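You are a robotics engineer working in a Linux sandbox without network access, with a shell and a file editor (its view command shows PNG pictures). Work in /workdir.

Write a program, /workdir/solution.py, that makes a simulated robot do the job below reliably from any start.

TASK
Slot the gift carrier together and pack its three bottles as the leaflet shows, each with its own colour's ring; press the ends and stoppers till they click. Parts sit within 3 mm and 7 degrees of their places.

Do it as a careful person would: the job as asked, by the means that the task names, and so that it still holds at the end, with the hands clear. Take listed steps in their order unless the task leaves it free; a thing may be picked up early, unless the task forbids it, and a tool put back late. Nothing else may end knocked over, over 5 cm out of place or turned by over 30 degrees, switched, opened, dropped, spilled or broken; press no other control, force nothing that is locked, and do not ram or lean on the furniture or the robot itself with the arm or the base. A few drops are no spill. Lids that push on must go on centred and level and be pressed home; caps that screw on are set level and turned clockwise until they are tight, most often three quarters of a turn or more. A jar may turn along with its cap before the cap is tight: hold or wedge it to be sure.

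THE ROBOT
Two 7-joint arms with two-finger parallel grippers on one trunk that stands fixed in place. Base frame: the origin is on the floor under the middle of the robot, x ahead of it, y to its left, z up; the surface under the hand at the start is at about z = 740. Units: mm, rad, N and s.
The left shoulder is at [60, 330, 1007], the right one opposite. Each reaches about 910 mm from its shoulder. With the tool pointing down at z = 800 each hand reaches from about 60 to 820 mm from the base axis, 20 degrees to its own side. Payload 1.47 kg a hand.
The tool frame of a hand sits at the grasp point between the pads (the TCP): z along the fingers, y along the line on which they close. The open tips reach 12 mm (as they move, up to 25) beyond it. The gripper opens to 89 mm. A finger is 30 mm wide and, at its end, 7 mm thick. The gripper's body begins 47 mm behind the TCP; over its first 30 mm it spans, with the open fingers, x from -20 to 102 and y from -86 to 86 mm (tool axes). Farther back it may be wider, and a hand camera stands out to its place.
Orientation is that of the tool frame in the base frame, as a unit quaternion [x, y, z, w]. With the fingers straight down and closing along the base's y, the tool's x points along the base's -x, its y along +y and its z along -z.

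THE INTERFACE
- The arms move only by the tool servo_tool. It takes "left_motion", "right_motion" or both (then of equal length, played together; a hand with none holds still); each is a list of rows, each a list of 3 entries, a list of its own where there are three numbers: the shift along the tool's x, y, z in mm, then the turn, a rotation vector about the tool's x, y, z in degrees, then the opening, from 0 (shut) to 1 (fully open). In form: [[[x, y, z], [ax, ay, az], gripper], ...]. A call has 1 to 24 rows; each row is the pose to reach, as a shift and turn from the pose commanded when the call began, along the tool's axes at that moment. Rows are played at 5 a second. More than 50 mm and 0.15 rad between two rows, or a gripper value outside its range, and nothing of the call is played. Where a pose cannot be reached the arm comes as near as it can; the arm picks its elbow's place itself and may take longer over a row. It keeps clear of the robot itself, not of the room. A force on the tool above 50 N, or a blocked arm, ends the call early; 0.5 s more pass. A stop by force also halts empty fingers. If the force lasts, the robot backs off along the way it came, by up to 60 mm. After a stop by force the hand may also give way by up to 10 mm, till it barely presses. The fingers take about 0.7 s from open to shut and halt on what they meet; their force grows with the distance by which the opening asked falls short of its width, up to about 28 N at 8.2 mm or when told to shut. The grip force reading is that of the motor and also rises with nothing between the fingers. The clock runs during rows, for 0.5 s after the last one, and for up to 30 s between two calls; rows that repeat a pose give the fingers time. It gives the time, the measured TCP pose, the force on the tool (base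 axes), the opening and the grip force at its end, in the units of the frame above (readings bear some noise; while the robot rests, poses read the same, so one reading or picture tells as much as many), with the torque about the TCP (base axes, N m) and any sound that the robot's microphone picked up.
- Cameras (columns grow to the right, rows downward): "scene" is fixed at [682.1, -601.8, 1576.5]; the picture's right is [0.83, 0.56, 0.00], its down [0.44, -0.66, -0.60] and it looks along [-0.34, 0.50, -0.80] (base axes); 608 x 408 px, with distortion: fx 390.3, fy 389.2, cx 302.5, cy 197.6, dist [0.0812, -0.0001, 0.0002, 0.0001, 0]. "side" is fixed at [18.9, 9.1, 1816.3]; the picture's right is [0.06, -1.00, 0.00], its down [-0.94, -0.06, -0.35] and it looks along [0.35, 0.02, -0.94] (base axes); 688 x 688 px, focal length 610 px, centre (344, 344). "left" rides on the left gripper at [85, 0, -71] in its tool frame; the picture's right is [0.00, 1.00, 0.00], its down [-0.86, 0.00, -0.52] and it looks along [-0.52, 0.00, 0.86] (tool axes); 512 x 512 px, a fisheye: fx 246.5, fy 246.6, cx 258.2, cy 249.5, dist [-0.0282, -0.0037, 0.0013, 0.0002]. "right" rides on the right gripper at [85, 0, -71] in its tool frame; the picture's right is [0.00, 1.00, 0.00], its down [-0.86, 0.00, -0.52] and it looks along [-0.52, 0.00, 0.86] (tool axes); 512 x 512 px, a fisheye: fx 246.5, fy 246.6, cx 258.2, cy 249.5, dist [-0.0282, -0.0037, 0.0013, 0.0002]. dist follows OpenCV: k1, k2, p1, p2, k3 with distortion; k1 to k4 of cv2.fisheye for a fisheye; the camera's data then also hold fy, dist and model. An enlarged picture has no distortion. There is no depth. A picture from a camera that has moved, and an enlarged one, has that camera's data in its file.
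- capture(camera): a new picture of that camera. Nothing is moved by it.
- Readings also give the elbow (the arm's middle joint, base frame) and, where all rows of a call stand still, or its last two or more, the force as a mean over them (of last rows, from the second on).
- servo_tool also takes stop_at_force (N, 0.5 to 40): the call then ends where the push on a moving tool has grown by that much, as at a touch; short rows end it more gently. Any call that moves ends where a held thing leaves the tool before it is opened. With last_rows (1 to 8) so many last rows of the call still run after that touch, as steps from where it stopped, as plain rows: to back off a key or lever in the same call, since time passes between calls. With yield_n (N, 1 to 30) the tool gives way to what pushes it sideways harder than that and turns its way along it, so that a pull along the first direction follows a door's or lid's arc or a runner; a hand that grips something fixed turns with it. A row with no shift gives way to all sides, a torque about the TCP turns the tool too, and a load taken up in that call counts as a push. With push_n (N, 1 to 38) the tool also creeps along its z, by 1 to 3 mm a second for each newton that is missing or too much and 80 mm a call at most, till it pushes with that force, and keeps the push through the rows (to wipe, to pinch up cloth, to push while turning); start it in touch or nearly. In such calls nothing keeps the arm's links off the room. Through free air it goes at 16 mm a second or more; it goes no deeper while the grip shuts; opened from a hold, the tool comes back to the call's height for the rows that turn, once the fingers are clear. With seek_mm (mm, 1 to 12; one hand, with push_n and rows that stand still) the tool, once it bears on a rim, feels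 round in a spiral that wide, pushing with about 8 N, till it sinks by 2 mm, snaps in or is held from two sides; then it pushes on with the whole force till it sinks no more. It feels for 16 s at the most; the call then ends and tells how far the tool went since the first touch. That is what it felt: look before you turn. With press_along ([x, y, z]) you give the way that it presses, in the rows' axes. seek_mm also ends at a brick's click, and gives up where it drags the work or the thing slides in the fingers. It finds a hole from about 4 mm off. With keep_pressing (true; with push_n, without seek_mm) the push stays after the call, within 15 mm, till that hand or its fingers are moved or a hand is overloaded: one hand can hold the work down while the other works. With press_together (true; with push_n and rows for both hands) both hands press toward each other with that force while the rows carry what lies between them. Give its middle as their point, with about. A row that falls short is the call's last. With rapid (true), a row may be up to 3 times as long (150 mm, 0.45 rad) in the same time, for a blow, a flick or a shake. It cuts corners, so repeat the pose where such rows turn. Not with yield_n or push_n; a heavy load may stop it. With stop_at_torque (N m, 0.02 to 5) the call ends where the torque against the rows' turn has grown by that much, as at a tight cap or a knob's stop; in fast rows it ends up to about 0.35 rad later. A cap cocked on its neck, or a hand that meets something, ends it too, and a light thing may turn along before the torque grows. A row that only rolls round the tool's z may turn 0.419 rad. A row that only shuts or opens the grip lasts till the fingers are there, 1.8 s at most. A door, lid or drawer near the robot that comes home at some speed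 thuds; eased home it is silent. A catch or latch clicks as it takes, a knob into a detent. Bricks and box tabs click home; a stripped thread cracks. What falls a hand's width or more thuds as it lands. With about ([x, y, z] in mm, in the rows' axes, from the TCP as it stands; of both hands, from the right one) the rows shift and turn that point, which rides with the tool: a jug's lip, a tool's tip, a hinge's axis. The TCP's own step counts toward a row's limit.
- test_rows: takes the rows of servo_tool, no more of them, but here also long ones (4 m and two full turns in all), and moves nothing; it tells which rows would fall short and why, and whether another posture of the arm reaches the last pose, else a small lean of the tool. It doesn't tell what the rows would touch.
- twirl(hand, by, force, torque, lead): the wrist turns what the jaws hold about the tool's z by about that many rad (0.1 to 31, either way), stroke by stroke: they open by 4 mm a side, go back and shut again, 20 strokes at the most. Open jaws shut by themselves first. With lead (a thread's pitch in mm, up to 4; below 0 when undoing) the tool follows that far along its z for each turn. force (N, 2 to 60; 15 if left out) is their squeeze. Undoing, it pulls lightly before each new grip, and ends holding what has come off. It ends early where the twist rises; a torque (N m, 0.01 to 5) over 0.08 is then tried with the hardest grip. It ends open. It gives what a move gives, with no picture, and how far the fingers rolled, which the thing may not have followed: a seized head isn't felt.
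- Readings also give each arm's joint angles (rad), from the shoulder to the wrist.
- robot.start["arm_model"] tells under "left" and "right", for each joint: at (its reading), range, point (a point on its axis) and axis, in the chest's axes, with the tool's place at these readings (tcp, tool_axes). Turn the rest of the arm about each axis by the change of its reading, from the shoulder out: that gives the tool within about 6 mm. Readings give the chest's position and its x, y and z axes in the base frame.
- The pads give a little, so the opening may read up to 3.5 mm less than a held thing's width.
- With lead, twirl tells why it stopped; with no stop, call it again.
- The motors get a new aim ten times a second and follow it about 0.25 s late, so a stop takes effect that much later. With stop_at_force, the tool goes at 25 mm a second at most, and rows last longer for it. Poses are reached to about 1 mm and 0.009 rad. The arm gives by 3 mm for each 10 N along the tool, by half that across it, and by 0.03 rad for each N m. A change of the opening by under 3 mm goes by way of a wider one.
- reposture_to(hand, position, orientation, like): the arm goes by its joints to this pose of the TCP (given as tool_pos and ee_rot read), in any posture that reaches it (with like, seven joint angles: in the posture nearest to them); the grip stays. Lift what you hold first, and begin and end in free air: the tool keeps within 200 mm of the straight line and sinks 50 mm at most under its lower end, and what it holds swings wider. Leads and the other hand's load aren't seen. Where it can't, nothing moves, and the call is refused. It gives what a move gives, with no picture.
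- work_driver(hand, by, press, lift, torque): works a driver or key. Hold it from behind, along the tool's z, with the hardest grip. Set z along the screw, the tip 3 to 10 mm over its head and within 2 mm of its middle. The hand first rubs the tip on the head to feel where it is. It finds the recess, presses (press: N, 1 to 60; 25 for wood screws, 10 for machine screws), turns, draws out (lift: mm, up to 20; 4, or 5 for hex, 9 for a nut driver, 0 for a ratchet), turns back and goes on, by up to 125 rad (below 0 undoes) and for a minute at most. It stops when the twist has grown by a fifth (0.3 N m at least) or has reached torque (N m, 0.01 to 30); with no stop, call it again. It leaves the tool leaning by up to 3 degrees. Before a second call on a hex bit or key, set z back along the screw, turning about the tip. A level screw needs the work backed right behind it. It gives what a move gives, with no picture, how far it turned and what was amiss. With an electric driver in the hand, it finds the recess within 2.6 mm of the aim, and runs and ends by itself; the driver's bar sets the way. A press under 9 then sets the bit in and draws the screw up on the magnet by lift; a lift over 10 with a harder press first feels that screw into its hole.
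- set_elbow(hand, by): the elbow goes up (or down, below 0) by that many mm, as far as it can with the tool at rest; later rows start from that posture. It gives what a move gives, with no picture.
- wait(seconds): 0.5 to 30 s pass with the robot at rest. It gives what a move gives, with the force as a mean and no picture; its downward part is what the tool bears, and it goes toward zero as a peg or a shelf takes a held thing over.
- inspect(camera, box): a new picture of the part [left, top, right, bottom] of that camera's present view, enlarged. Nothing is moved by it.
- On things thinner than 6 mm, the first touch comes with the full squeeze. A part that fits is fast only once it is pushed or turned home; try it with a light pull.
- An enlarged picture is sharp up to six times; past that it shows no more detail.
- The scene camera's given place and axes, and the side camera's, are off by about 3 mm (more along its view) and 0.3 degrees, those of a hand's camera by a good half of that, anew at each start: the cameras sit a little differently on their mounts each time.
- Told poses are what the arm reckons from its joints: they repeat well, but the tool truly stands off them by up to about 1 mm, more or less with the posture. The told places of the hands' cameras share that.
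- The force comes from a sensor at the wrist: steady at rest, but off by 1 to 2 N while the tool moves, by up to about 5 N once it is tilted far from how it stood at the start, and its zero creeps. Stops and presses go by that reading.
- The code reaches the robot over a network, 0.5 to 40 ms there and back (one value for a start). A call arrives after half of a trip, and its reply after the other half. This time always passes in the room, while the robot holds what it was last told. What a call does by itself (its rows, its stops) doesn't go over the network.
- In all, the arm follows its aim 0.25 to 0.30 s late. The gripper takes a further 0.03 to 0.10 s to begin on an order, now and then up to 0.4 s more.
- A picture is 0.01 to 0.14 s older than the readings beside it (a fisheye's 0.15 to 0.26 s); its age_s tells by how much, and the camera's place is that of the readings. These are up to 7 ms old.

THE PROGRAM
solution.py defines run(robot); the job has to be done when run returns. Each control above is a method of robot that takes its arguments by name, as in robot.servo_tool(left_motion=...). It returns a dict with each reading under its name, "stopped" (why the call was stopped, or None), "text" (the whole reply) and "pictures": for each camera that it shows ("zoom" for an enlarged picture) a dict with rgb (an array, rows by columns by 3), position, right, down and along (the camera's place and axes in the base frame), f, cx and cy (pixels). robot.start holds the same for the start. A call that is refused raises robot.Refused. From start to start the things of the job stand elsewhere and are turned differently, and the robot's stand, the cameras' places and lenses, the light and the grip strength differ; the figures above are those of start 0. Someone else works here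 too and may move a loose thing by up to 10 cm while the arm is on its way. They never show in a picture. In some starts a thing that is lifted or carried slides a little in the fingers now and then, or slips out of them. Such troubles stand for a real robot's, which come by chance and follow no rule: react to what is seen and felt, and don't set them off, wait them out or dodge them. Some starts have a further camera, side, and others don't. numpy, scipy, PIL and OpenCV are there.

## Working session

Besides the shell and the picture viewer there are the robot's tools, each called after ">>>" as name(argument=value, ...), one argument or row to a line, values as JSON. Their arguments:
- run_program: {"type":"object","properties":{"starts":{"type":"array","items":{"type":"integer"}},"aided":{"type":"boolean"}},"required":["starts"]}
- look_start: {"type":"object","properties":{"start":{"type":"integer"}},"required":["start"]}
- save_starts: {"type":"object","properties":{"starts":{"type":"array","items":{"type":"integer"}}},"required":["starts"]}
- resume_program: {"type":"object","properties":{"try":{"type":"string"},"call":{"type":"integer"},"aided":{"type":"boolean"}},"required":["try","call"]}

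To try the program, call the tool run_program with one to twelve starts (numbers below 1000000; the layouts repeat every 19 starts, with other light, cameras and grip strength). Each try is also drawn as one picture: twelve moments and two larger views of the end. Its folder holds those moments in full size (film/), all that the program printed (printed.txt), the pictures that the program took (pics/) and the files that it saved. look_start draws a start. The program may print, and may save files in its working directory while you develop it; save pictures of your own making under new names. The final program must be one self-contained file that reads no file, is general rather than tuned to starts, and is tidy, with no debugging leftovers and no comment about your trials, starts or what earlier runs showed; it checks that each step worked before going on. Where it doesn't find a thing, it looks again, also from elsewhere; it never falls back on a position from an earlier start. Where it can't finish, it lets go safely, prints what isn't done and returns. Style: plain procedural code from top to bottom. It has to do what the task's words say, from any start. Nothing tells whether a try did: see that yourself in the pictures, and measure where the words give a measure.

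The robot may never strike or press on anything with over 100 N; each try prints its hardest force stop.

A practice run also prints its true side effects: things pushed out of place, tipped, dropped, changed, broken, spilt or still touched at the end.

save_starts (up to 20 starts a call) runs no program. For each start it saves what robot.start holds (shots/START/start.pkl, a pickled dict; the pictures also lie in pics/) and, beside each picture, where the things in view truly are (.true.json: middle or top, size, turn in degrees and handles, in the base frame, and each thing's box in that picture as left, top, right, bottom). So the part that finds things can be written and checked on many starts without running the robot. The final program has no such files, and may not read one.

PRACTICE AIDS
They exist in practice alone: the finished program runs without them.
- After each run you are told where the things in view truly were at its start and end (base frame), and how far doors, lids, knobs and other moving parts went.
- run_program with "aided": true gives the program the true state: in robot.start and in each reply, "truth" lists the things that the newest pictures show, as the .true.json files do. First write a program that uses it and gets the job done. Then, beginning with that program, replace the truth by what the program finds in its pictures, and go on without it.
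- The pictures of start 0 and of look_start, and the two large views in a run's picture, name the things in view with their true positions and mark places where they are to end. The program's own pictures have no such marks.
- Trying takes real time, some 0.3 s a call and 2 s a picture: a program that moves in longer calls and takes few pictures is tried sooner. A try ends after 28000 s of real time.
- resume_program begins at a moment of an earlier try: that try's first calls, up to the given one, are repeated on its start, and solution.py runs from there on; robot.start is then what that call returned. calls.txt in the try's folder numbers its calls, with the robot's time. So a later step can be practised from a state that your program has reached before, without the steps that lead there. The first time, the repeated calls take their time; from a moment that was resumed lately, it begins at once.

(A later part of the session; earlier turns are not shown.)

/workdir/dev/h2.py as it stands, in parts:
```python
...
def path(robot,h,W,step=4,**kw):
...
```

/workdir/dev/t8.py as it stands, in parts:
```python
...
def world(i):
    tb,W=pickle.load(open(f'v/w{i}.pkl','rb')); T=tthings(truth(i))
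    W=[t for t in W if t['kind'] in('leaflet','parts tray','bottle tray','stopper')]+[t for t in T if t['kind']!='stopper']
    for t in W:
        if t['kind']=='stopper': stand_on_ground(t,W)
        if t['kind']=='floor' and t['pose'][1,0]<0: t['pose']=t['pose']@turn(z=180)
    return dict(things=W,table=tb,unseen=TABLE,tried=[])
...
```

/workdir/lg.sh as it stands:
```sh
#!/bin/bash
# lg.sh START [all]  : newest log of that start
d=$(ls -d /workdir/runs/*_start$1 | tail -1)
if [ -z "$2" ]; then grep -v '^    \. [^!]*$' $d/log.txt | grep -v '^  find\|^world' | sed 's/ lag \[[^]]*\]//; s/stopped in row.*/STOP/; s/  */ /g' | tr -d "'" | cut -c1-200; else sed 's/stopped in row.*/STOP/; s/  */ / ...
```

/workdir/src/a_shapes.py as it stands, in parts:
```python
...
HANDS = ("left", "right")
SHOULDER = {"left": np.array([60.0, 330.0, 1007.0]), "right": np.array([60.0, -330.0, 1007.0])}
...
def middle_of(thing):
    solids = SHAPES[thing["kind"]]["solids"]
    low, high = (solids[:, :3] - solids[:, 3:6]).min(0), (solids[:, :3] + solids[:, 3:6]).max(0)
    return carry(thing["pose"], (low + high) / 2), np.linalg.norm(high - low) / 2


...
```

```bash
cd /workdir; for s in 120 121 132; do echo "=== $s"; ./lg.sh $s | tail -32 | cut -c1-180; done
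```

```text
=== 120
 held v90 ring [0.9 0.64 0.63 0.86 0.82] [-0. -0.2 -0.2 0. -0. 0. ] 
 feel [0. 0.] [-0.03 -0. 8.23]
 home? 5.0 False
 CHECK False
 see v91 floor 13 met 0.83 share 1.00 (594.7,-93.4,740.4,90.3) [-0.4 -0.1 0.3 0.1 -0.1 -0.1] 
STEP dark stopper [62.4 0. ] right tilt 0 at [ 0. 0. 14.] turn 0 open 43.5 drop 0.0 cost 5.9 974
 see v92 stopper 1 met 0.82 share 0.89 (433.4,-326.3,741.8) [ 1.7 1. -0.6 -0. 0. 0. ] 
 see v93 stopper 1 met 0.87 share 0.86 (433.1,-326.4,740.0) [-0.3 -0. -1.8 -0. 0. 0. ] 
 see v95 floor 13 met 0.80 share 1.00 (593.9,-95.3,740.5,90.2) [-1.9 0.8 0.3 0.1 0. -0.1] 
 see v96 floor 13 met 0.92 share 1.00 (594.2,-95.1,739.7,90.2) [ 0.2 -0.3 -0.5 0. 0. 0. ] 
 see v96 bottle 1 met 0.00 share 0.00 (594.5,-33.0,755.5) [ 0. 0. 0. 0. -0. 0.] 
 held v96 stopper [ 0.9 0.85 -0.02 0.85 0.96] [ 1.3 -0.2 -0.7 0. -1.4 0. ] 
 feel [0. 0.] [ 0.21 -0.11 5.09]
 . 575 r n5 force=16.0 [596.3 -33.3 931.8] F [-2.3 -0.9 11. ] w 27.7 g 27.6 ! heard: snap
 home? 0.6 True
STEP dark stopper [0. 0.] right tilt 0 at [ 0. 0. 14.] turn 330 open 43.5 drop 0.0 cost 5.2 1011
 see v97 stopper 1 met 0.81 share 0.83 (431.3,-539.6,741.3) [ 3.4 1.3 -0.8 0. 0. 0. ] 
 see v98 stopper 1 met 0.87 share 0.79 (430.9,-539.5,739.4) [-0.3 0.1 -1.9 0. 0. 0. ] 
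 see v100 floor 14 met 0.75 share 1.00 (593.5,-94.6,740.0,90.1) [ 0.5 0.7 0.2 0.1 0. -0.1] 
 see v101 floor 14 met 0.90 share 1.00 (593.8,-94.6,740.2,90.0) [ 0. -0.4 0.2 -0. 0. -0.1] 
 see v101 bottle 1 met 0.91 share 1.00 (594.1,-94.2,756.1) [-0. -0. 0. -0.1 -0.1 0. ] 
 held v101 stopper [0.97 0.91 0.64 0.87 0.88] [ 0.2 -0.2 0.2 0. -0.1 0. ] 
 feel [0. 0.] [-0.59 -0.13 4.86]
 . 604 r n5 force=16.0 [595.6 -93. 931.4] F [-1.7 -1.1 10.1] w 27.7 g 28.2 ! heard: snap
 home? -0.8 True
STEP dark stopper [-62.4 0. ] right tilt 38 at [ 8. 0. 22.] turn 0 open 43.5 drop 0.0 cost 15.6 1049
 see v102 stopper 1 met 0.98 share 0.86 (894.6,-382.6,741.3) [ 1. 0.2 -0.4 -0. 0. -0. ] 
 see v103 stopper 1 met 0.52 share 0.46 (894.6,-382.6,741.0) [-0. 0. -0.3 -0. -0. -0. ] 
FOUND stopper [(960.6,-310.1,740.2)] truth []
SNAG stopper (960.6,-310.1,740.2)
SNAG bar (516.1,-52.2,741.7,72.8,L0.4)
END 1105.369472026825
=== 121
 see v97 floor 10 met 0.85 share 1.00 (569.3,13.6,739.1,90.4) [-0.1 0.4 -0.7 0. 0. -0. ] 
 see v97 bottle 1 met 0.00 share 0.00 (568.9,76.0,755.1) [0. 0. 0. 0. 0. 0.] 
 held v97 ring [0.93 0.88 0.43 0.86 0.87] [ 0.3 0.3 0.4 -0.1 0.1 -0. ] 
 feel [0. 0.] [-0.23 -0.15 8.5 ]
 home? 5.0 False
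 CHECK False
 see v98 floor 11 met 0.86 share 1.00 (569.4,14.0,739.3,90.6) [ 0.4 -0. -0.2 0.1 -0. 0.2] 
STEP yellow ring [0. 0.] right tilt 0 at [0. 0. 2.] turn 270 open 62.0 drop 5.0 cost 7.0 1054
 see v99 ring 1 met 0.78 share 1.00 (727.7,-443.8,740.2) [-0.2 -0.5 0.2 0. -0. -0. ] 
 see v100 ring 1 met 0.82 share 1.00 (727.8,-443.8,740.3) [ 0.1 -0.1 0.2 0. -0. -0. ] 
 . 686 r n24 [ 701.4 -221.4 941.3] F [-0.6 1. -0.5] w 0.0 g 19.2 ! STOP
 see v103 stopper 1 met 0.48 share 0.90 (671.8,-167.8,744.5) [-0.3 0.3 -1.2 0. 0. -0. ] 
 see v103 stopper 1 met 0.69 share 0.65 (739.9,-118.7,738.4) [-0.2 0.7 -2.1 0. 0. -0. ] 
 see v103 stopper 1 met 0.63 share 0.65 (805.3,-290.9,737.9) [-0.2 -0.3 -1.2 -0. -0. 0. ] 
 see v103 peg 1 met 0.72 share 0.90 (600.0,-126.0,739.3) [-0.9 0.9 -1.3 0. 0. -0. ] 
 see v103 ring 1 met 0.05 share 0.00 (727.5,-441.9,738.6) [-1.9 -0.2 -1.8 0. -0. -0. ] 
FOUND ring [] truth []
FOUND ring [] truth []
FOUND ring [] truth []
FOUND ring [] truth []
 CARRIER [0.63 0.63 0.33 0.31 0.35 0.24 0.24] (570.0,12.6,740.2,90.4)
FOUND ring [] truth []
FOUND ring [] truth []
FOUND ring [] truth []
FOUND ring [] truth []
 elbow right 40 [-65.1, -390.2, 1271.0]
 elbow right 27 [-16.0, -389.0, 1289.0]
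 elbow right 28 [1.9, -361.1, 1297.1]
FOUND ring [] truth []
FOUND ring [] truth []
 elbow right 31 [-66.0, -392.1, 1269.1]
END 1284.3159799575806
=== 132
 home? -1.6 False
 CHECK True
 see v66 floor 8 met 0.91 share 0.97 (538.3,82.0,740.1,97.1) [-0.2 0.1 -0. -0. 0.1 0. ] 
 see v66 bottle 1 met 0.97 share 0.84 (530.8,145.0,755.4) [ 1. -0.4 -0.6 0.1 0.2 0. ] 
STEP blue bottle [-62.4 0. ] left tilt 27 at [ 0. 0. 131.] turn 330 open 42.0 drop 0.0 cost 9.4 780
 see v67 bottle 1 met 0.91 share 0.80 (680.4,-104.8,746.1) [ 0.9 -0.7 -1.1 0. 0. -0. ] 
 see v68 bottle 1 met 0.95 share 0.69 (680.0,-104.8,744.8) [-0.4 -0. -1.3 0. -0. -0. ] 
 see v70 floor 8 met 0.90 share 0.65 (538.2,82.5,740.1,96.9) [ 0.5 -0. 0.1 -0.1 -0. -0.2] 
 see v71 floor 8 met 0.96 share 1.00 (537.8,81.8,740.5,96.8) [-0.7 0.5 0.4 -0. -0.1 -0.1] 
 held v71 bottle [1.02 0.96 0.84 0.88 0.91] [ 0. 0.1 0. -0. 0.1 0. ] 
 feel [0. 0.] [-0.03 0.38 9.15]
 home? -1.3 False
 CHECK False
 see v72 floor 9 met 0.93 share 0.98 (538.1,81.8,740.3,96.7) [-0. -0.3 0. 0. -0. -0.1] 
STEP yellow bottle [0. 0.] right tilt 14 at [ 0. 0. 131.] turn 0 open 42.0 drop 0.0 cost 6.6 821
 see v73 bottle 1 met 0.81 share 0.88 (679.9,-264.9,744.4) [-1. -0.4 -0.5 -0. 0. 0. ] 
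 see v74 bottle 1 met 0.87 share 0.91 (679.8,-264.8,744.4) [-0.1 0.1 -0.1 -0. 0. -0. ] 
 see v76 floor 9 met 0.90 share 1.00 (538.5,82.1,740.3,97.0) [ 0.3 -0.4 0.2 0. 0. 0.3] 
 see v77 floor 9 met 0.90 share 1.00 (538.1,81.7,740.2,96.9) [-0.3 0.5 0. 0.1 0. -0.1] 
 held v77 bottle [0.94 0.83 0.78 0.88 0.89] [ 0.1 -0. -0.2 0.1 -0.2 0. ] 
 feel [0. 0.] [-0.13 0.59 9.24]
 home? -0.3 False
 CHECK True
 see v78 floor 10 met 0.90 share 1.00 (538.4,82.0,739.9,97.0) [ 0.2 -0.4 -0.2 0. 0. 0.2] 
 see v78 bottle 1 met 0.94 share 0.79 (538.5,82.5,755.6) [ 0.5 0. -0.3 -0. 0.1 0. ] 
STEP red ring [62.4 0. ] right tilt 14 at [7. 0. 5.] turn 0 open 62.0 drop 5.0 cost 10.6 863
 see v79 ring 1 met 0.90 share 1.00 (798.9,-206.1,741.0) [ 0.3 0.1 1. -0. 0. -0. ] 
 see v80 ring 1 met 0.48 share 0.50 (799.0,-206.1,741.3) [ 0.1 0. 0.3 0. 0. -0. ] 
FOUND ring [(895.0,-182.2,740.0)] truth []
SNAG ring (895.0,-182.2,740.0)
 elbow right 24 [-60.1, -343.9, 1279.1]
END 947.1548964977264
```

```bash
cd /workdir && for d in runs/0{24,25,26,27,28,29,30,31,32,33}_start*; do [ -f $d/log.txt ] && { n=$(grep -c FOUND $d/log.txt); [ $n -gt 0 ] && { echo "== $d"; grep -B12 -m1 FOUND $d/log.txt | grep -v '^    \. ' | grep "STEP\|FOUND\|ASIDE\|PUSH\|$(grep -m1 FOUND $d/log.txt | cut -d' ' -f2) 1" | sed 's/  */ /g' | tr -d "'" | cut -c1-130 | tail -4; }; }; done 2>&1 | head -120
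```

```text
== runs/027_start48
 see v41 peg 1 met 0.02 share 0.00 (645.8,465.9,741.3) [-0.1 0.5 0.7 -0. -0. -0. ] err [ 38.8 218.9 11.8] tilt 90
FOUND peg [(620.7,257.7,746.5,L90.0)err [0.8 0.4 0.5] tilt 90] truth [([607.0, 247.0, 746.0], -51.0, 90), ([253.0, 350.0, 757.0], 
== runs/027_start49
 see v31 side 1 met 0.83 share 0.99 (321.7,348.8,744.8,87.9) [ 0.5 -0.3 -0.4 0. -0. 0.1] err [-0.3 0.8 -1.2]
 see v31 side 1 met 0.27 share 0.36 (365.5,346.7,744.3,87.5) [ 0.3 1.8 -1.8 0. 0. -0.7] err [ -8.5 8.7 -13.7]
FOUND side [(373.7,340.3,748.7,80.7)err [-0.3 2.3 -9.3]] truth [([322.0, 348.0, 771.0], -92.0, 0), ([374.0, 338.0, 783.0], -99.0, 
== runs/027_start50
 see v36 end 1 met 0.48 share 0.95 (565.3,270.2,745.3,4.6) [-0.4 2.6 1.1 -0.1 0. -3. ] err [ 0.2 0.3 -0.7] tilt 1
 see v36 end 1 met 0.16 share 0.14 (563.6,314.5,744.5,7.0) [ 4.2 -0.7 -1. 0.1 0.2 0.2] err [-1.1 44.2 -1.5] tilt 1
FOUND end [] truth [([545.0, 248.0, 852.0], -90.0, 8), ([565.0, 270.0, 853.0], -83.0, 1)]
== runs/028_start2
 see v74 ring 1 met 0.86 share 1.00 (646.6,-375.6,746.8) [-0.2 -0.4 -0.2 0. 0. 0. ] err [0.6 0.4 0.8]
 see v77 ring 1 met 0.72 share 1.00 (619.5,-199.1,747.1) [0.7 0.5 0.6 0. 0. 0. ] err [0.5 0.9 1.1]
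 see v77 ring 1 met 0.46 share 1.00 (644.6,-374.4,746.3) [-2.3 0. -0.5 -0. -0. 0. ] err [-0.4 1.6 0.3]
FOUND ring [(644.5,-374.5,746.0)err [-0.5 1.5 0. ]] truth [([531.0, 92.0, 870.0], 166.0, 3), ([645.0, -376.0, 752.0], -136.0, 0), 
== runs/028_start39
STEP dark stopper [-62.4 0. ] left tilt 14 at [ 7. 0. 17.] turn 270 open 43.5 drop 0.0 cost 9.5 907
 see v102 stopper 1 met 0.93 share 0.91 (424.6,-41.9,738.7) [1.8 1.6 0.2 0. 0. 0. ] 
 see v103 stopper 1 met 0.47 share 0.46 (424.6,-41.9,738.8) [ 0. -0. 0.1 0. -0. 0. ] 
FOUND stopper [(460.4,-2.5,738.0)] truth []
== runs/028_start45
FOUND divider [(682.0,-15.9,740.0,88.0)err [0. 0.1 0. ]] truth [([566.0, 23.0, 823.0], -91.0, 19), ([682.0, -16.0, 766.0], 178.0, 
== runs/028_start46
 see v97 bar 1 met 0.66 share 0.63 (335.0,369.3,742.2,87.3,L0.6) [ 0.2 -5.1 -0.2 0. 0. -0.1] err [1. 0.3 0.2] tilt 90
 see v98 bar 1 met 0.67 share 0.62 (335.1,369.3,741.7,87.4,L0.6) [ 0. -0.1 -0.5 0. 0. 0. ] err [ 1.1 0.3 -0.3] tilt 90
FOUND bar [(338.0,369.8,749.3,-93.2,L79.7)err [-2.9 0.1 2.4] tilt 90] truth [([335.0, 370.0, 748.0], -93.0, 90)]
== runs/028_start48
 see v71 ring 1 met 0.42 share 1.00 (359.3,-51.4,740.1) [ 0.8 0.3 0.1 0. 0. -0. ] err [0.3 0.6 0.1]
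 see v71 ring 1 met 0.05 share 0.00 (445.9,-237.2,746.7) [ 0.1 0.2 -0.1 -0. -0. -0. ] err [114.9 31.8 0.7]
 see v71 ring 1 met 0.39 share 0.00 (478.0,71.5,858.8) [ 1.6 -1.2 -5.6 -0. 0. -0. ] err [ -6. 147.5 118.8]
FOUND ring [(484.5,-75.7,741.1)err [0.5 0.3 1.1]] truth [([484.0, -76.0, 746.0], -54.0, 0), ([359.0, -52.0, 746.0], 73.0, 0), ([33
== runs/030_start45
 see v90 ring 1 met 0.01 share 0.00 (566.4,-462.1,740.7) [-0.3 0. -0.4 -0. -0. -0. ] err [ -47.6 -116.2 -5.3]
FOUND ring [(613.5,-345.1,746.6)err [-0.5 0.9 0.6]] truth [([614.0, -346.0, 752.0], -105.0, 0), ([728.0, -444.0, 746.0], 179.0, 0)
== runs/030_start46
ASIDE bar (340.8,367.3,757.4,-92.4,L87.3) [ 528.04 -239.74 746. ] right tilt 0 at [-90. 0. 2.] turn 0 open 32.0 drop 0.0 cost 7.9 
 see v107 bar 1 met 1.02 share 1.00 (339.7,369.4,750.8,-92.4,L88.6) [-2. -6.6 0.9 1.3 -0. 1.3] err [-0.3 0.6 2.9] tilt 90
 see v108 bar 1 met 1.02 share 1.00 (339.7,369.5,749.5,-92.4,L88.8) [-0.2 -1.3 -0. 0.2 0. -0.4] err [-0.3 0.8 1.6] tilt 90
FOUND bar [(338.8,369.9,748.7,-92.7,L87.0)err [-1.2 1.2 1. ] tilt 90] truth [([334.0, 369.0, 748.0], -92.0, 90)]
== runs/030_start53
 see v87 ring 1 met 0.90 share 1.00 (579.4,-359.9,740.7) [ 0.3 -0.1 0.1 0. -0. -0. ] err [-0.6 0.1 0.7]
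 see v90 ring 1 met 0.43 share 0.19 (579.3,-355.4,736.3) [-4.5 -0.1 -4.3 -0. -0. 0. ] err [-1.7 -6.4 -3.7]
FOUND ring [(580.1,-348.6,740.0)err [-0.9 0.4 0. ]] truth [([452.0, 141.0, 870.0], 44.0, 3), ([392.0, 138.0, 870.0], -143.0, 0), (
== runs/031_start110
 see v85 peg 1 met 0.87 share 0.20 (470.2,-27.7,738.7) [-0.1 0.3 -0.3 -0. -0. 0. ] err [-0.8 1.3 -1.8]
 see v87 peg 1 met 0.66 share 0.98 (361.5,34.2,740.5) [-0.2 0.4 0.4 -0. 0. 0. ] err [-0.5 0.2 -0. ]
FOUND peg [(470.8,-28.5,741.5)err [-0.2 0.5 1. ]] truth [([471.0, -29.0, 757.0], -95.0, 0), ([362.0, 34.0, 757.0], -155.0, 0)]
== runs/031_start45
 see v45 bar 1 met 0.42 share 0.91 (628.9,-0.6,932.2,90.5) [-1.9 -0.3 -0. -0. -0. 0.1] err [ 0.9 -32.6 7.2] tilt 6
FOUND bar [(583.8,16.9,762.8,90.9,L94.9)err [ -38.2 -15. -168.7] tilt 6] truth [([628.0, 32.0, 931.0], 90.0, 6)]
== runs/031_start46
 see v37 bar 1 met 1.01 share 0.99 (340.4,367.2,752.1,-92.2,L89.0) [-0.7 -1.7 -0.1 0.6 0.2 -0.6] err [-0.6 -2.6 4.2] tilt 90
ASIDE bar (340.4,367.2,752.1,-92.2,L89.0) [ 580.09 -453.5 740. ] right tilt 0 at [0. 0. 2.] turn 0 open 32.0 drop 0.0 cost 13.3 HE
 see v38 bar 1 met 0.26 share 0.06 (336.6,367.3,753.2,-92.0,L89.9) [0. 1. 3.8 0.9 0.3 0.2] err [13.6 21.5 5.2] tilt 90
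FOUND bar [(324.2,348.3,757.3,-92.1,L89.3)err [1.2 2.5 9.4] tilt 90] truth [([317.0, 346.0, 748.0], -92.0, 90)]
== runs/032_start45
 see v36 end 1 met 0.10 share 0.00 (683.3,388.9,744.3,-7.2) [ 1.7 -2.2 -1.2 0.1 0.1 -0.1] err [198.3 48.5 50.3] tilt 90
 see v36 end 1 met 0.10 share 0.02 (626.9,-81.1,747.8,0.2) [-1. -1.9 2.6 0.1 -0.2 0. ] err [ -0.3 -191.1 2.8]
FOUND end [(590.9,322.5,799.9,-99.6,L90.5)err [ 0.4 0.4 -2.1] tilt 90] truth [([485.0, 340.0, 801.0], 176.0, 90), ([627.0, 110.0, 
== runs/033_start114
 see v41 side 1 met 0.82 share 0.98 (278.7,367.8,745.9,88.3) [-0.3 -0.8 -0.3 0. -0. -0.1] 
 see v41 side 1 met 0.26 share 0.13 (325.5,366.0,740.4,88.2) [-0.6 -2. -5.9 0.1 -0. 0.1] 
 see v41 side 1 met 0.35 share 0.23 (307.6,79.6,762.7,-80.9) [-1.3 -0.1 -0.7 -0.1 -0.1 0.1] 
FOUND side [(334.2,346.3,762.0,76.3,L83.5)] truth []
== runs/033_start116
 see v74 ring 1 met 0.99 share 1.00 (493.7,-375.8,746.8) [ 0.1 -0.1 0.8 0. 0. 0. ] 
 see v75 ring 1 met 0.54 share 0.50 (493.7,-375.8,747.2) [ 0. -0. 0.4 0. 0. -0. ] 
 see v77 ring 1 met 0.47 share 1.00 (646.8,-376.6,745.0) [ 0. -0.1 -1. -0. 0. -0. ] 
FOUND ring [(559.1,-365.9,746.0)] truth []
== runs/033_start120
STEP dark stopper [-62.4 0. ] right tilt 38 at [ 8. 0. 22.] turn 0 open 43.5 drop 0.0 cost 15.6 1049
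 see v102 stopper 1 met 0.98 share 0.86 (894.6,-382.6,741.3) [ 1. 0.2 -0.4 -0. 0. -0. ] 
 see v103 stopper 1 met 0.52 share 0.46 (894.6,-382.6,741.0) [-0. 0. -0.3 -0. -0. -0. ] 
FOUND stopper [(960.6,-310.1,740.2)] truth []
== runs/033_start121
 see v103 ring 1 met 0.05 share 0.00 (727.5,-441.9,738.6) [-1.9 -0.2 -1.8 0. -0. -0. ] 
FOUND ring [] truth []
== runs/033_start122
ASIDE bar (341.8,366.7,758.4,-92.6,L88.2) [ 528.04 -237.37 746. ] right tilt 0 at [-90. 0. 2.] turn 0 open 32.0 drop 0.0 cost 7.7 
 see v107 bar 1 met 1.00 share 1.00 (339.9,368.9,751.1,-92.4,L88.9) [-2.1 -7.4 1.8 0.7 0.1 1.9] 
 see v108 bar 1 met 1.00 share 0.99 (339.9,369.3,749.3,-92.4,L88.9) [-0.5 -1.8 0. 0.1 -0. -0.6] 
FOUND bar [(340.7,368.9,750.0,-92.6,L88.3)] truth []
== runs/033_start127
STEP yellow ring [0. 0.] left tilt 0 at [0. 0. 2.] turn 210 open 62.0 drop 5.0 cost 5.8 831
 see v80 ring 1 met 0.79 share 1.00 (571.7,-18.8,740.7) [-0.5 -0. 0.7 0. -0. 0. ] 
 see v81 ring 1 met 0.43 share 0.50 (571.6,-18.8,741.0) [-0.1 -0. 0.3 0. -0. -0. ] 
FOUND ring [(572.0,45.0,740.9)] truth []
== runs/033_start132
STEP red ring [62.4 0. ] right tilt 14 at [7. 0. 5.] turn 0 open 62.0 drop 5.0 cost 10.6 863
 see v79 ring 1 met 0.90 share 1.00 (798.9,-206.1,741.0) [ 0.3 0.1 1. -0. 0. -0. ] 
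 see v80 ring 1 met 0.48 share 0.50 (799.0,-206.1,741.3) [ 0.1 0. 0.3 0. 0. -0. ] 
FOUND ring [(895.0,-182.2,740.0)] truth []
```

```bash
cd /workdir && dev/sm.sh 114 115 116 117 121 122 123 126 127 131 | grep -v CHECK | cut -c1-150 | head -130
```

```text
== 114
ASIDE bar (364.5,63.7,756.2,55.6) [588.69 -88.98 740. ] left tilt 0 at [-90. 0. 2.] turn 180 open 32.0 drop 0.0 cost 6.1
 . 168 l n10 force=2.5 [578.9 -0. 767.7] F [ 0.3 -0.2 0.2] w 16.0 g 24.3 ! STOP
STEP light side [ 0. 31.] left tilt 0 at [-23. 0. 24.] turn 0 open 22.0 drop 0.0 cost 7.2 555
 . 254 l n24 [335.4 284.4 962.9] F [ 0.2 -0.3 0. ] w 0.0 g 19.2 ! heard: thud STOP
 see v41 side 1 met 0.26 share 0.13 (325.5,366.0,740.4,88.2) [-0.6 -2. -5.9 0.1 -0. 0.1]
 see v41 side 1 met 0.35 share 0.23 (307.6,79.6,762.7,-80.9) [-1.3 -0.1 -0.7 -0.1 -0.1 0.1]
FOUND side [(334.2,346.3,762.0,76.3,L83.5)] truth []
 CARRIER [0.68 0.68 0.48 0.2 0.16 0.12 0.15] (337.2,81.8,739.5,99.2)
AGAIN STEP light side [ 0. 31.] left tilt 0 at [-23. 0. 24.] turn 180 open 22.0 drop 0.0 cost 7.8 605
STEP light side [ 0. -31.] right tilt 0 at [-23. 0. 24.] turn 0 open 22.0 drop 0.0 cost 10.9 HELPER left tilt 0 at [60. -2. 25.] turn 0 open 66.0 drop
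STEP dark divider [31.25 0. ] left tilt 0 at [ 0. 0. 24.] turn 0 open 22.0 drop 0.0 cost 5.0 710
STEP dark divider [-31.25 0. ] left tilt 0 at [ 0. 0. 24.] turn 0 open 22.0 drop 0.0 cost 4.7 746
STEP red bottle [62.4 0. ] right tilt 14 at [ 0. 0. 131.] turn 75 open 42.0 drop 0.0 cost 7.8 779
STEP blue bottle [-62.4 0. ] left tilt 14 at [ 0. 0. 131.] turn 300 open 42.0 drop 0.0 cost 7.3 821
 . 520 l n18 force=8.0 [348.6 28.4 909.4] F [-0.7 0.5 -0.1] w 25.2 g 24.0 ! STOP
STEP yellow bottle [0. 0.] right tilt 0 at [ 0. 0. 131.] turn 0 open 42.0 drop 0.0 cost 4.4 865
STEP red ring [62.4 0. ] right tilt 14 at [7. 0. 5.] turn 270 open 62.0 drop 5.0 cost 9.1 905
STEP yellow ring [0. 0.] left tilt 0 at [0. 0. 2.] turn 270 open 62.0 drop 5.0 cost 5.7 949
STEP blue ring [-62.4 0. ] right tilt 14 at [7. 0. 5.] turn 0 open 62.0 drop 5.0 cost 8.1 990
STEP dark stopper [-62.4 0. ] right tilt -14 at [-7. 0. 17.] turn 270 open 35.5 drop 0.0 cost 13.5 1099
 held v120 stopper [0.82 0.79 0.63 0.6 0.82] [-0.7 0. 3.4 0. 0.2 -0. ]
STEP dark bar [0. 0.] right tilt 0 at [-30. 0. 2.] turn 0 open 32.0 drop None cost 5.0 1136
 bar out -124.1 False
 REGRIP right tilt 0 at [62. 0. 2.] turn 0 open 30.0 drop None cost 0.6
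 threaded v126 [0.44 0.53 0.6 0.51 0.97 0.99 0.59 0.54 0.62 0.57 0.63] (357.9,-39.5,928.9,98.9,L6.0)
 bar seen out -124.76
 feel [0. 0.5] [ 0.17 -0.14 4.19]
 feel [0. 0.75] [0.15 0.76 6.82]
 bar out 0.8 True
 REGRIP left tilt 0 at [-54. 0. 2.] turn 0 open 30.0 drop None cost 0.5
 threaded v127 [0.39 0.52 0.48 0.62 0.79 0.97 0.63 0.64 0.7 0.59 0.49] (338.4,85.3,932.0,99.0)
 bar seen out 0.57
STEP green peg [106.6 0. ] left tilt 0 at [ 0. 0. 23.] turn 330 open 29.0 drop 11.5 cost 5.8 1227
STEP green peg [-106.6 0. ] left tilt 0 at [ 0. 0. 23.] turn 210 open 29.0 drop 11.5 cost 6.5 1256
== 115
ASIDE bar (503.6,174.7,755.9,162.0) [ 470.74 -410.46 740. ] right tilt 0 at [-45. 0. 2.] turn 180 open 32.0 drop 0.0 cost 6.1
 . 184 r n10 force=2.5 [ 428.7 -392.4 767.5] F [-0.1 0. 0.7] w 16.0 g 28.3 ! STOP
STEP light side [ 0. 31.] left tilt 0 at [-23. 0. 24.] turn 0 open 22.0 drop 0.0 cost 5.8 593
STEP light side [ 0. -31.] left tilt 0 at [-23. 0. 24.] turn 0 open 22.0 drop 0.0 cost 5.7 632
STEP dark divider [31.25 0. ] left tilt 0 at [ 0. 0. 24.] turn 0 open 22.0 drop 0.0 cost 4.8 671
STEP dark divider [-31.25 0. ] left tilt 0 at [ 0. 0. 24.] turn 0 open 22.0 drop 0.0 cost 4.6 703
STEP red bottle [62.4 0. ] left tilt 14 at [ 0. 0. 131.] turn 315 open 42.0 drop 0.0 cost 7.4 734
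 . 425 l n18 force=8.0 [543.6 164.4 909.5] F [-0.2 -0.3 0.1] w 25.8 g 27.6 ! STOP
STEP blue bottle [-62.4 0. ] left tilt 14 at [ 0. 0. 131.] turn 315 open 42.0 drop 0.0 cost 7.6 771
 . 460 l n18 force=8.0 [550.8 52.8 909.7] F [ 0.1 -1.3 0.5] w 25.5 g 27.7 ! STOP
STEP yellow bottle [0. 0.] right tilt 14 at [ 0. 0. 131.] turn 15 open 42.0 drop 0.0 cost 6.8 810
STEP red ring [62.4 0. ] left tilt 14 at [7. 0. 5.] turn 330 open 62.0 drop 5.0 cost 9.5 857
STEP yellow ring [0. 0.] left tilt 0 at [0. 0. 2.] turn 270 open 54.0 drop 5.0 cost 8.5 897
STEP blue ring [-62.4 0. ] right tilt 0 at [0. 0. 2.] turn 30 open 62.0 drop 5.0 cost 9.2 931
STEP dark bar [0. 0.] right tilt 0 at [-30. 0. 2.] turn 0 open 32.0 drop None cost 4.4 1076
 bar out -124.3 False
 REGRIP left tilt 0 at [62. 0. 2.] turn 0 open 30.0 drop None cost 0.6
 threaded v117 [0.34 0.41 0.52 0.47 0.97 0.98 0.76 0.6 0.65 0.57 0.68] (557.1,-15.4,928.9,93.8,L6.1)
 bar seen out -124.24
 feel [ 0. -0.25] [0.85 0.53 3.83]
 feel [ 0. -0.5] [0.44 0.36 4.17]
 feel [ 0. -0.5] [-0.54 -0.23 1.6 ]
 feel [ 0. -0.75] [-0.23 -1.04 0.13]
 feel [ 0.25 -0.5 ] [0.55 0.9 4.25]
 feel [ 0.25 -0.5 ] [ 0.37 -0. 2.58]
 feel [ 0.25 -0.75] [ 0.78 -1.06 0.25]
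 bar out -124.4 False
 REGRIP left tilt 0 at [62. 0. 2.] turn 0 open 30.0 drop None cost 0.6
 threaded v118 [0.36 0.41 0.53 0.48 0.98 0.99 0.76 0.59 0.64 0.59 0.66] (556.9,-16.3,928.8,94.3,L6.2)
 bar seen out -125.63
 bar out -0.8 True
 REGRIP left tilt 0 at [-54. 0. 2.] turn 0 open 30.0 drop None cost 0.5
 threaded v119 [0.46 0.48 0.61 0.63 0.7 0.98 0.69 0.72 0.71 0.7 0.53] (548.0,106.4,932.2,93.8)
 bar seen out -0.56
STEP green peg [106.6 0. ] left tilt 0 at [ 0. 0. 23.] turn 0 open 29.0 drop 11.5 cost 5.7 1241
STEP green peg [-106.6 0. ] left tilt 0 at [ 0. 0. 23.] turn 0 open 29.0 drop 11.5 cost 7.0 1271
 feel [-0.5 0. ] [-0.15 0.45 -0.87]
 feel [-0.5 -0.75] [-0.45 -1.31 5.32]
== 116
STEP light side [ 0. 31.] left tilt 0 at [-23. 0. 24.] turn 180 open 22.0 drop 0.0 cost 5.8 514
STEP light side [ 0. -31.] left tilt 0 at [-23. 0. 24.] turn 180 open 22.0 drop 0.0 cost 6.3 550
STEP dark divider [31.25 0. ] left tilt 0 at [ 0. 0. 24.] turn 0 open 22.0 drop 0.0 cost 5.8 590
STEP dark divider [-31.25 0. ] left tilt 0 at [ 0. 0. 24.] turn 0 open 22.0 drop 0.0 cost 4.9 625
STEP red bottle [62.4 0. ] right tilt 14 at [ 0. 0. 131.] turn 0 open 42.0 drop 0.0 cost 7.5 658
STEP blue bottle [-62.4 0. ] left tilt 14 at [ 0. 0. 131.] turn 330 open 42.0 drop 0.0 cost 6.9 701
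STEP yellow bottle [0. 0.] right tilt 0 at [ 0. 0. 131.] turn 0 open 42.0 drop 0.0 cost 4.6 744
STEP red ring [62.4 0. ] right tilt 27 at [9. 0. 9.] turn 300 open 62.0 drop 5.0 cost 12.6 782
 see v75 ring 1 met 0.54 share 0.50 (493.7,-375.8,747.2) [ 0. -0. 0.4 0. 0. -0. ]
 see v77 ring 1 met 0.47 share 1.00 (646.8,-376.6,745.0) [ 0. -0.1 -1. -0. 0. -0. ]
 see v77 stopper 1 met 0.61 share 0.89 (618.0,-466.0,739.5) [ 1.3 -0.8 -0.1 -0. -0. -0. ]
FOUND ring [(559.1,-365.9,746.0)] truth []
AGAIN STEP red ring [62.4 0. ] right tilt 14 at [7. 0. 5.] turn 75 open 62.0 drop 5.0 cost 8.8 805
STEP yellow ring [0. 0.] right tilt 14 at [ 7. 0. 11.] turn 330 open 54.0 drop 5.0 cost 26.8 844
STEP blue ring [-62.4 0. ] right tilt 0 at [0. 0. 2.] turn 90 open 62.0 drop 5.0 cost 9.4 883
STEP dark bar [0. 0.] right tilt 14 at [-23. 0. 5.] turn 0 open 32.0 drop None cost 7.5 1028
 bar out -123.8 False
 REGRIP right tilt 0 at [62. 0. 2.] turn 0 open 30.0 drop None cost 0.6
 threaded v116 [0.36 0.44 0.53 0.44 0.95 0.97 0.69 0.63 0.61 0.59 0.61] (533.6,-92.5,929.3,91.1,L6.2)
 bar seen out -124.07
 feel [-0.25 -0.5 ] [ 0.49 -0.47 2.38]
 feel [0. 0.75] [0.93 0.08 4.15]
 feel [-0.25 0.75] [0.71 0.21 3.11]
 feel [0. 1.] [0.22 0.66 2.27]
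 feel [ 0. -1.] [-0.29 -1.25 0.79]
 feel [0. 1.25] [1.02 0.82 3.52]
 feel [-0.25 1.5 ] [-1.17 1.45 -0.48]
 bar out -124.1 False
 REGRIP right tilt 0 at [62. 0. 2.] turn 0 open 30.0 drop None cost 0.6
 threaded v117 [0.34 0.4 0.52 0.45 0.95 0.97 0.68 0.58 0.59 0.53 0.55] (533.9,-92.3,929.3,90.1,L6.1)
 bar seen out -124.1
 feel [0. 0.5] [ 1.34 -0.11 2.76]
 feel [-0.25 0.5 ] [0.79 0.28 3.58]
 feel [0. 1.] [1.47 0.89 4.16]
 feel [-0.25 -1. ] [ 0.15 -1.07 0.58]
 feel [-0.75 0.75] [-1.41 1.08 0.04]
 feel [-1. 0.] [-0.75 0.38 0.15]
 feel [-0.75 -0.5 ] [-1.3 -0.1 0.01]
 bar out -123.9 False
 REGRIP right tilt 0 at [62. 0. 2.] turn 0 open 30.0 drop None cost 0.6
 see v118 floor 17 met 0.68 share 1.00 (532.6,31.0,740.3,91.7) [-0.1 -0.6 0.1 0.1 0. 0.5]
 threaded v118 [0.35 0.44 0.53 0.44 0.94 0.97 0.5 0.56 0.53 0.57 0.49] (534.2,-92.9,929.1,88.3,L6.2)
 bar seen out -124.55
 feel [0. 0.5] [ 0.78 -0.02 4.02]
 feel [0. 0.75] [1.1 0.64 6.79]
 bar out -0.3 True
 REGRIP left tilt 0 at [-54. 0. 2.] turn 0 open 30.0 drop None cost 0.5
 threaded v119 [0.38 0.5 0.42 0.61 0.74 0.92 0.63 0.64 0.58 0.59 0.46] (531.5,30.5,932.2,91.6)
 bar seen out -0.33
STEP green peg [106.6 0. ] left tilt 0 at [ 0. 0. 23.] turn 345 open 29.0 drop 11.5 cost 5.7 1282
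STEP green peg [-106.6 0. ] left tilt 0 at [ 0. 0. 23.] turn 0 open 29.0 drop 11.5 cost 7.0 1311
== 117
ASIDE bar (575.6,163.8,756.1,80.5) [ 532.35 -429.91 740. ] right tilt 0 at [-90. 0. 2.] turn 0 open 32.0 drop 0.0 cost 6.7
 . 181 r n10 force=2.5 [ 445.3 -453.6 767.1] F [ 0. -0.4 0.2] w 16.0 g 22.8 ! STOP
STEP light side [ 0. 31.] left tilt 0 at [-23. 0. 24.] turn 0 open 22.0 drop 0.0 cost 5.8 605
```

```bash
cd /workdir && cat > dev/t26.py <<'E'
import sys; sys.path.insert(0,'/workdir/dev')
from t8 import *
rng=np.random.default_rng(0); R={}
for i in range(19):
    c=world(i); near,far,right,left=c['table']; out=[]
    for t in c['things']:
        if t['kind'] in('ring','stopper','peg','bottle','bar'):
            p=middle_of(t)[0][:2]; a=rng.uniform(0,2*np.pi,2000); d=rng.uniform(50,100,2000); q=p+np.c_[np.cos(a),np.sin(a)]*d[:,None]
            q=q[(q[:,0]<far-25)&(q[:,0]>near+25)]
            r=np.min([np.linalg.norm(q-SHOULDER[h][:2],axis=1) for h in HANDS],0); r0=min(np.linalg.norm(p-SHOULDER[h][:2]) for h in HANDS)
            R.setdefault(t['kind'],[]).append([np.mean(r>x) for x in(800,830,850,865,880)])
            if r0>760: out.append(f"{t['kind']} {r0:.0f}")
    print(i,c['table'].round(),out)
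for k,v in R.items(): print(k,np.mean(v,0).round(3))
E
python3 dev/t26.py; ./lg.sh 116 all | grep -A42 -m1 'bar seen out' | cut -c1-130
```

```text
0 [ 200.  890. -565.  675.] []
1 [ 350. 1045. -520.  730.] []
2 [ 345. 1040. -620.  630.] []
3 [ 400. 1090. -565.  680.] ['peg 809']
4 [ 250.  945. -565.  680.] []
5 [ 350. 1040. -610.  630.] []
6 [ 400. 1095. -715.  530.] ['stopper 843']
7 [ 400. 1090. -620.  625.] []
8 [ 300.  985. -565.  680.] []
9 [ 250.  945. -660.  580.] []
10 [ 245.  940. -565.  680.] []
11 [ 250.  940. -565.  680.] []
12 [ 300.  990. -710.  530.] []
13 [ 250.  945. -615.  635.] []
14 [ 350. 1040. -665.  575.] []
15 [ 250.  940. -515.  735.] []
16 [ 295.  990. -565.  680.] []
17 [ 350. 1045. -565.  680.] []
18 [ 395. 1085. -515.  730.] []
stopper [0.02 0.01 0.01 0.01 0.01]
bottle [0.01 0.   0.   0.   0.  ]
ring [0.01 0.   0.   0.   0.  ]
bar [0. 0. 0. 0. 0.]
peg [0.02 0.01 0.01 0.01 0.  ]
 bar seen out -124.07
 . 707 r n7 force=7 [532.2 -33.6 962.9] lag [ 0.3 -0.3 -0. 0.1 0.2 -0.2] F [-0.1 0.2 0.2] w 29.9 g 0.0
 . 709 r n4 [532.2 -33.5 962.9] lag [ 0.4 -0.3 -0. -0.2 -0.3 -0.4] F [0.2 0.1 0. ] w 16.1 g 27.7
 . 710 r n2 force=6 [532.7 -31.9 959.5] lag [-0.6 0.3 -0. -0. -0.1 0.1] F [-1.7 -0.1 0.5] w 16.1 g 28.0
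 . 715 r n20 force=4.5 [530.5 58.9 959.6] lag [ 0.1 -0.1 -0.1 -0.1 -0. -0.1] F [0. 0.1 0.2] w 16.1 g 28.0
 . 716 r n2 force=4.5 [530.5 57.9 959.4] lag [-0.1 -0.2 0.1 -0. -0.1 0.1] F [-0.6 0.6 0.1] w 16.1 g 27.7
 . 717 r n2 [530.7 60.3 959.4] lag [ 0.1 -0.1 0.1 -0.1 0.2 -0. ] F [-1. 0. 0.3] w 16.1 g 27.4
 . 718 r n6 force=3.0 [529.7 66.7 959.3] lag [-3.2 -1. 0.2 -0.1 0.2 -0.2] F [-0.3 0.3 0.3] w 16.1 g 27.6 ! STOP
 feel [0. 0.] [1.13 0.03 3.59]
 . 719 r n1 [530.3 59.4 959.1] lag [-0.7 0.5 0.2 0. -0. 0.2] F [-0.5 0.4 0.4] w 16.1 g 27.4
 . 720 r n2 [530.9 60. 958.8] lag [-0.2 -0.2 0.2 -0.1 0.1 0.1] F [-1.6 -0.1 0.1] w 16.1 g 27.9
 . 722 r n6 force=3.0 [530.2 65.5 958.8] lag [-4.3 -0.7 0.2 -0.1 0.2 -0.1] F [-0.9 0. -0.1] w 16.1 g 28.0 ! STOP
 feel [-0.25 -0.5 ] [ 0.49 -0.47 2.38]
 . 722 r n1 [531.2 60.1 958.7] lag [-0. 0.9 0.1 0.2 -0.2 0.3] F [-1.5 1. 0.4] w 16.1 g 27.9
 . 724 r n2 [532.1 59.1 959.3] lag [-1.1 1.3 1. 0.4 -0.3 0.1] F [-1.6 -0.2 -0.2] w 16.1 g 27.8
 . 725 r n2 [530.5 59.7 961.6] lag [-0.2 0.6 -0.4 0.2 0.2 -0.4] F [0.7 0.1 0.1] w 16.1 g 27.8
 . 727 r n2 [531.5 59.7 960. ] lag [-0.2 0.7 -0.2 0.2 -0.4 0. ] F [-0.7 0.5 0.3] w 16.1 g 28.3
 . 728 r n2 [530.4 59.1 960.8] lag [-0.7 -0.1 -0.3 0.1 -0.2 -0.1] F [0. 0.4 0.2] w 16.1 g 28.3
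 . 730 r n6 force=3.0 [530. 67.5 960. ] lag [-1.8 -0.3 0.6 -0. -0.2 -0.1] F [-0.1 0.9 0.3] w 16.1 g 28.6 ! STOP
 feel [0. 0.75] [0.93 0.08 4.15]
 . 731 r n1 [530.9 59.1 959.7] lag [-1.3 0.7 0.3 -0. -0. -0. ] F [0.2 0.3 0.1] w 16.1 g 28.5
 . 732 r n2 [530.8 59.4 959.8] lag [-0.8 -0.3 0.5 0.2 -0.4 -0.1] F [-0.2 0.2 0.4] w 16.1 g 28.0
 . 733 r n2 [531.4 59.9 960.7] lag [-0.1 -0.1 0.3 0.1 -0.1 -0. ] F [-0.5 0.6 0.2] w 16.1 g 27.8
 . 735 r n6 force=3.0 [530.5 66.5 960.2] lag [-3.2 -0.8 0.8 0.4 -0.4 -0.3] F [-1.2 0.4 -0.1] w 16.1 g 27.6 ! STOP
 feel [-0.25 0.75] [0.71 0.21 3.11]
 . 735 r n1 [531. 60.2 960.5] lag [-0.2 0.4 -0.3 0. 0. 0.2] F [0.1 0.6 0.3] w 16.1 g 27.5
 . 736 r n2 [530.7 60.4 960.3] lag [ 0.2 -0.1 0.2 -0. -0.3 -0.2] F [-0.2 0.2 0.1] w 16.1 g 27.5
 . 737 r n2 [531.1 59.6 961. ] lag [-0.7 0. -0. -0. -0.1 0.3] F [0.8 0.4 0. ] w 16.1 g 28.5
 . 738 r n2 [531. 59.8 960.8] lag [-0.3 0.5 -0.1 -0. -0.2 0.2] F [ 0.5 0.3 -0.1] w 16.1 g 28.1
 . 740 r n6 force=3.0 [530.5 65.6 960.5] lag [-4.1 0. 0.2 -0. -0.2 -0.1] F [-0.3 0.6 -0.1] w 16.1 g 27.9 ! STOP
 feel [0. 1.] [0.22 0.66 2.27]
 . 741 r n1 [531. 59.2 960.6] lag [-1.1 0.4 -0.1 -0. 0.2 0.2] F [0.6 0.6 0.2] w 16.1 g 27.8
 . 742 r n2 [530.7 59.6 960.3] lag [-0.6 -0.1 -1.8 0. -0.3 0.1] F [ 0.5 -0.3 2.6] w 16.1 g 28.3
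 . 743 r n2 [530.6 59.7 958.4] lag [-0.4 -0.2 -1. 0. -0.2 0.1] F [0.6 0.5 3.2] w 16.1 g 28.1
 . 744 r n2 [530.6 59.7 958.5] lag [-0.3 -0.2 -0.5 0. -0.1 0.1] F [0.5 0.3 2.7] w 16.1 g 27.7
 . 745 r n6 force=3.0 [530.9 64.1 958.5] lag [-5.5 0.2 -0.3 0. -0.1 0.1] F [-0.2 0.5 2.5] w 16.1 g 28.0 ! STOP
 feel [ 0. -1.] [-0.29 -1.25 0.79]
 . 746 r n1 [530.8 60.2 958. ] lag [-0.1 -0.2 0.5 0.1 0.1 -0. ] F [-0.1 1.7 2.6] w 16.1 g 27.4
 . 747 r n2 [530.7 59.2 959.9] lag [-1. -0.1 0.9 -0.1 0.5 0.1] F [-0.3 -0.2 -0.1] w 16.1 g 28.0
 . 748 r n2 [530.8 59.4 960.2] lag [-0.6 0. 0.7 -0. 0.4 0.1] F [-0.2 -0.2 -0.1] w 16.1 g 28.1
 . 750 r n6 force=3.0 [529.9 66.6 960. ] lag [-2.9 -0.7 0.7 0.1 0.1 -0.3] F [-0.5 -0.2 -0.1] w 16.1 g 27.6 ! STOP
 feel [0. 1.25] [1.02 0.82 3.52]
 . 751 r n1 [530.7 60.3 959.9] lag [ 0.2 0.7 0.1 -0. 0. 0.1] F [0.1 0.5 0.2] w 16.1 g 27.7
```

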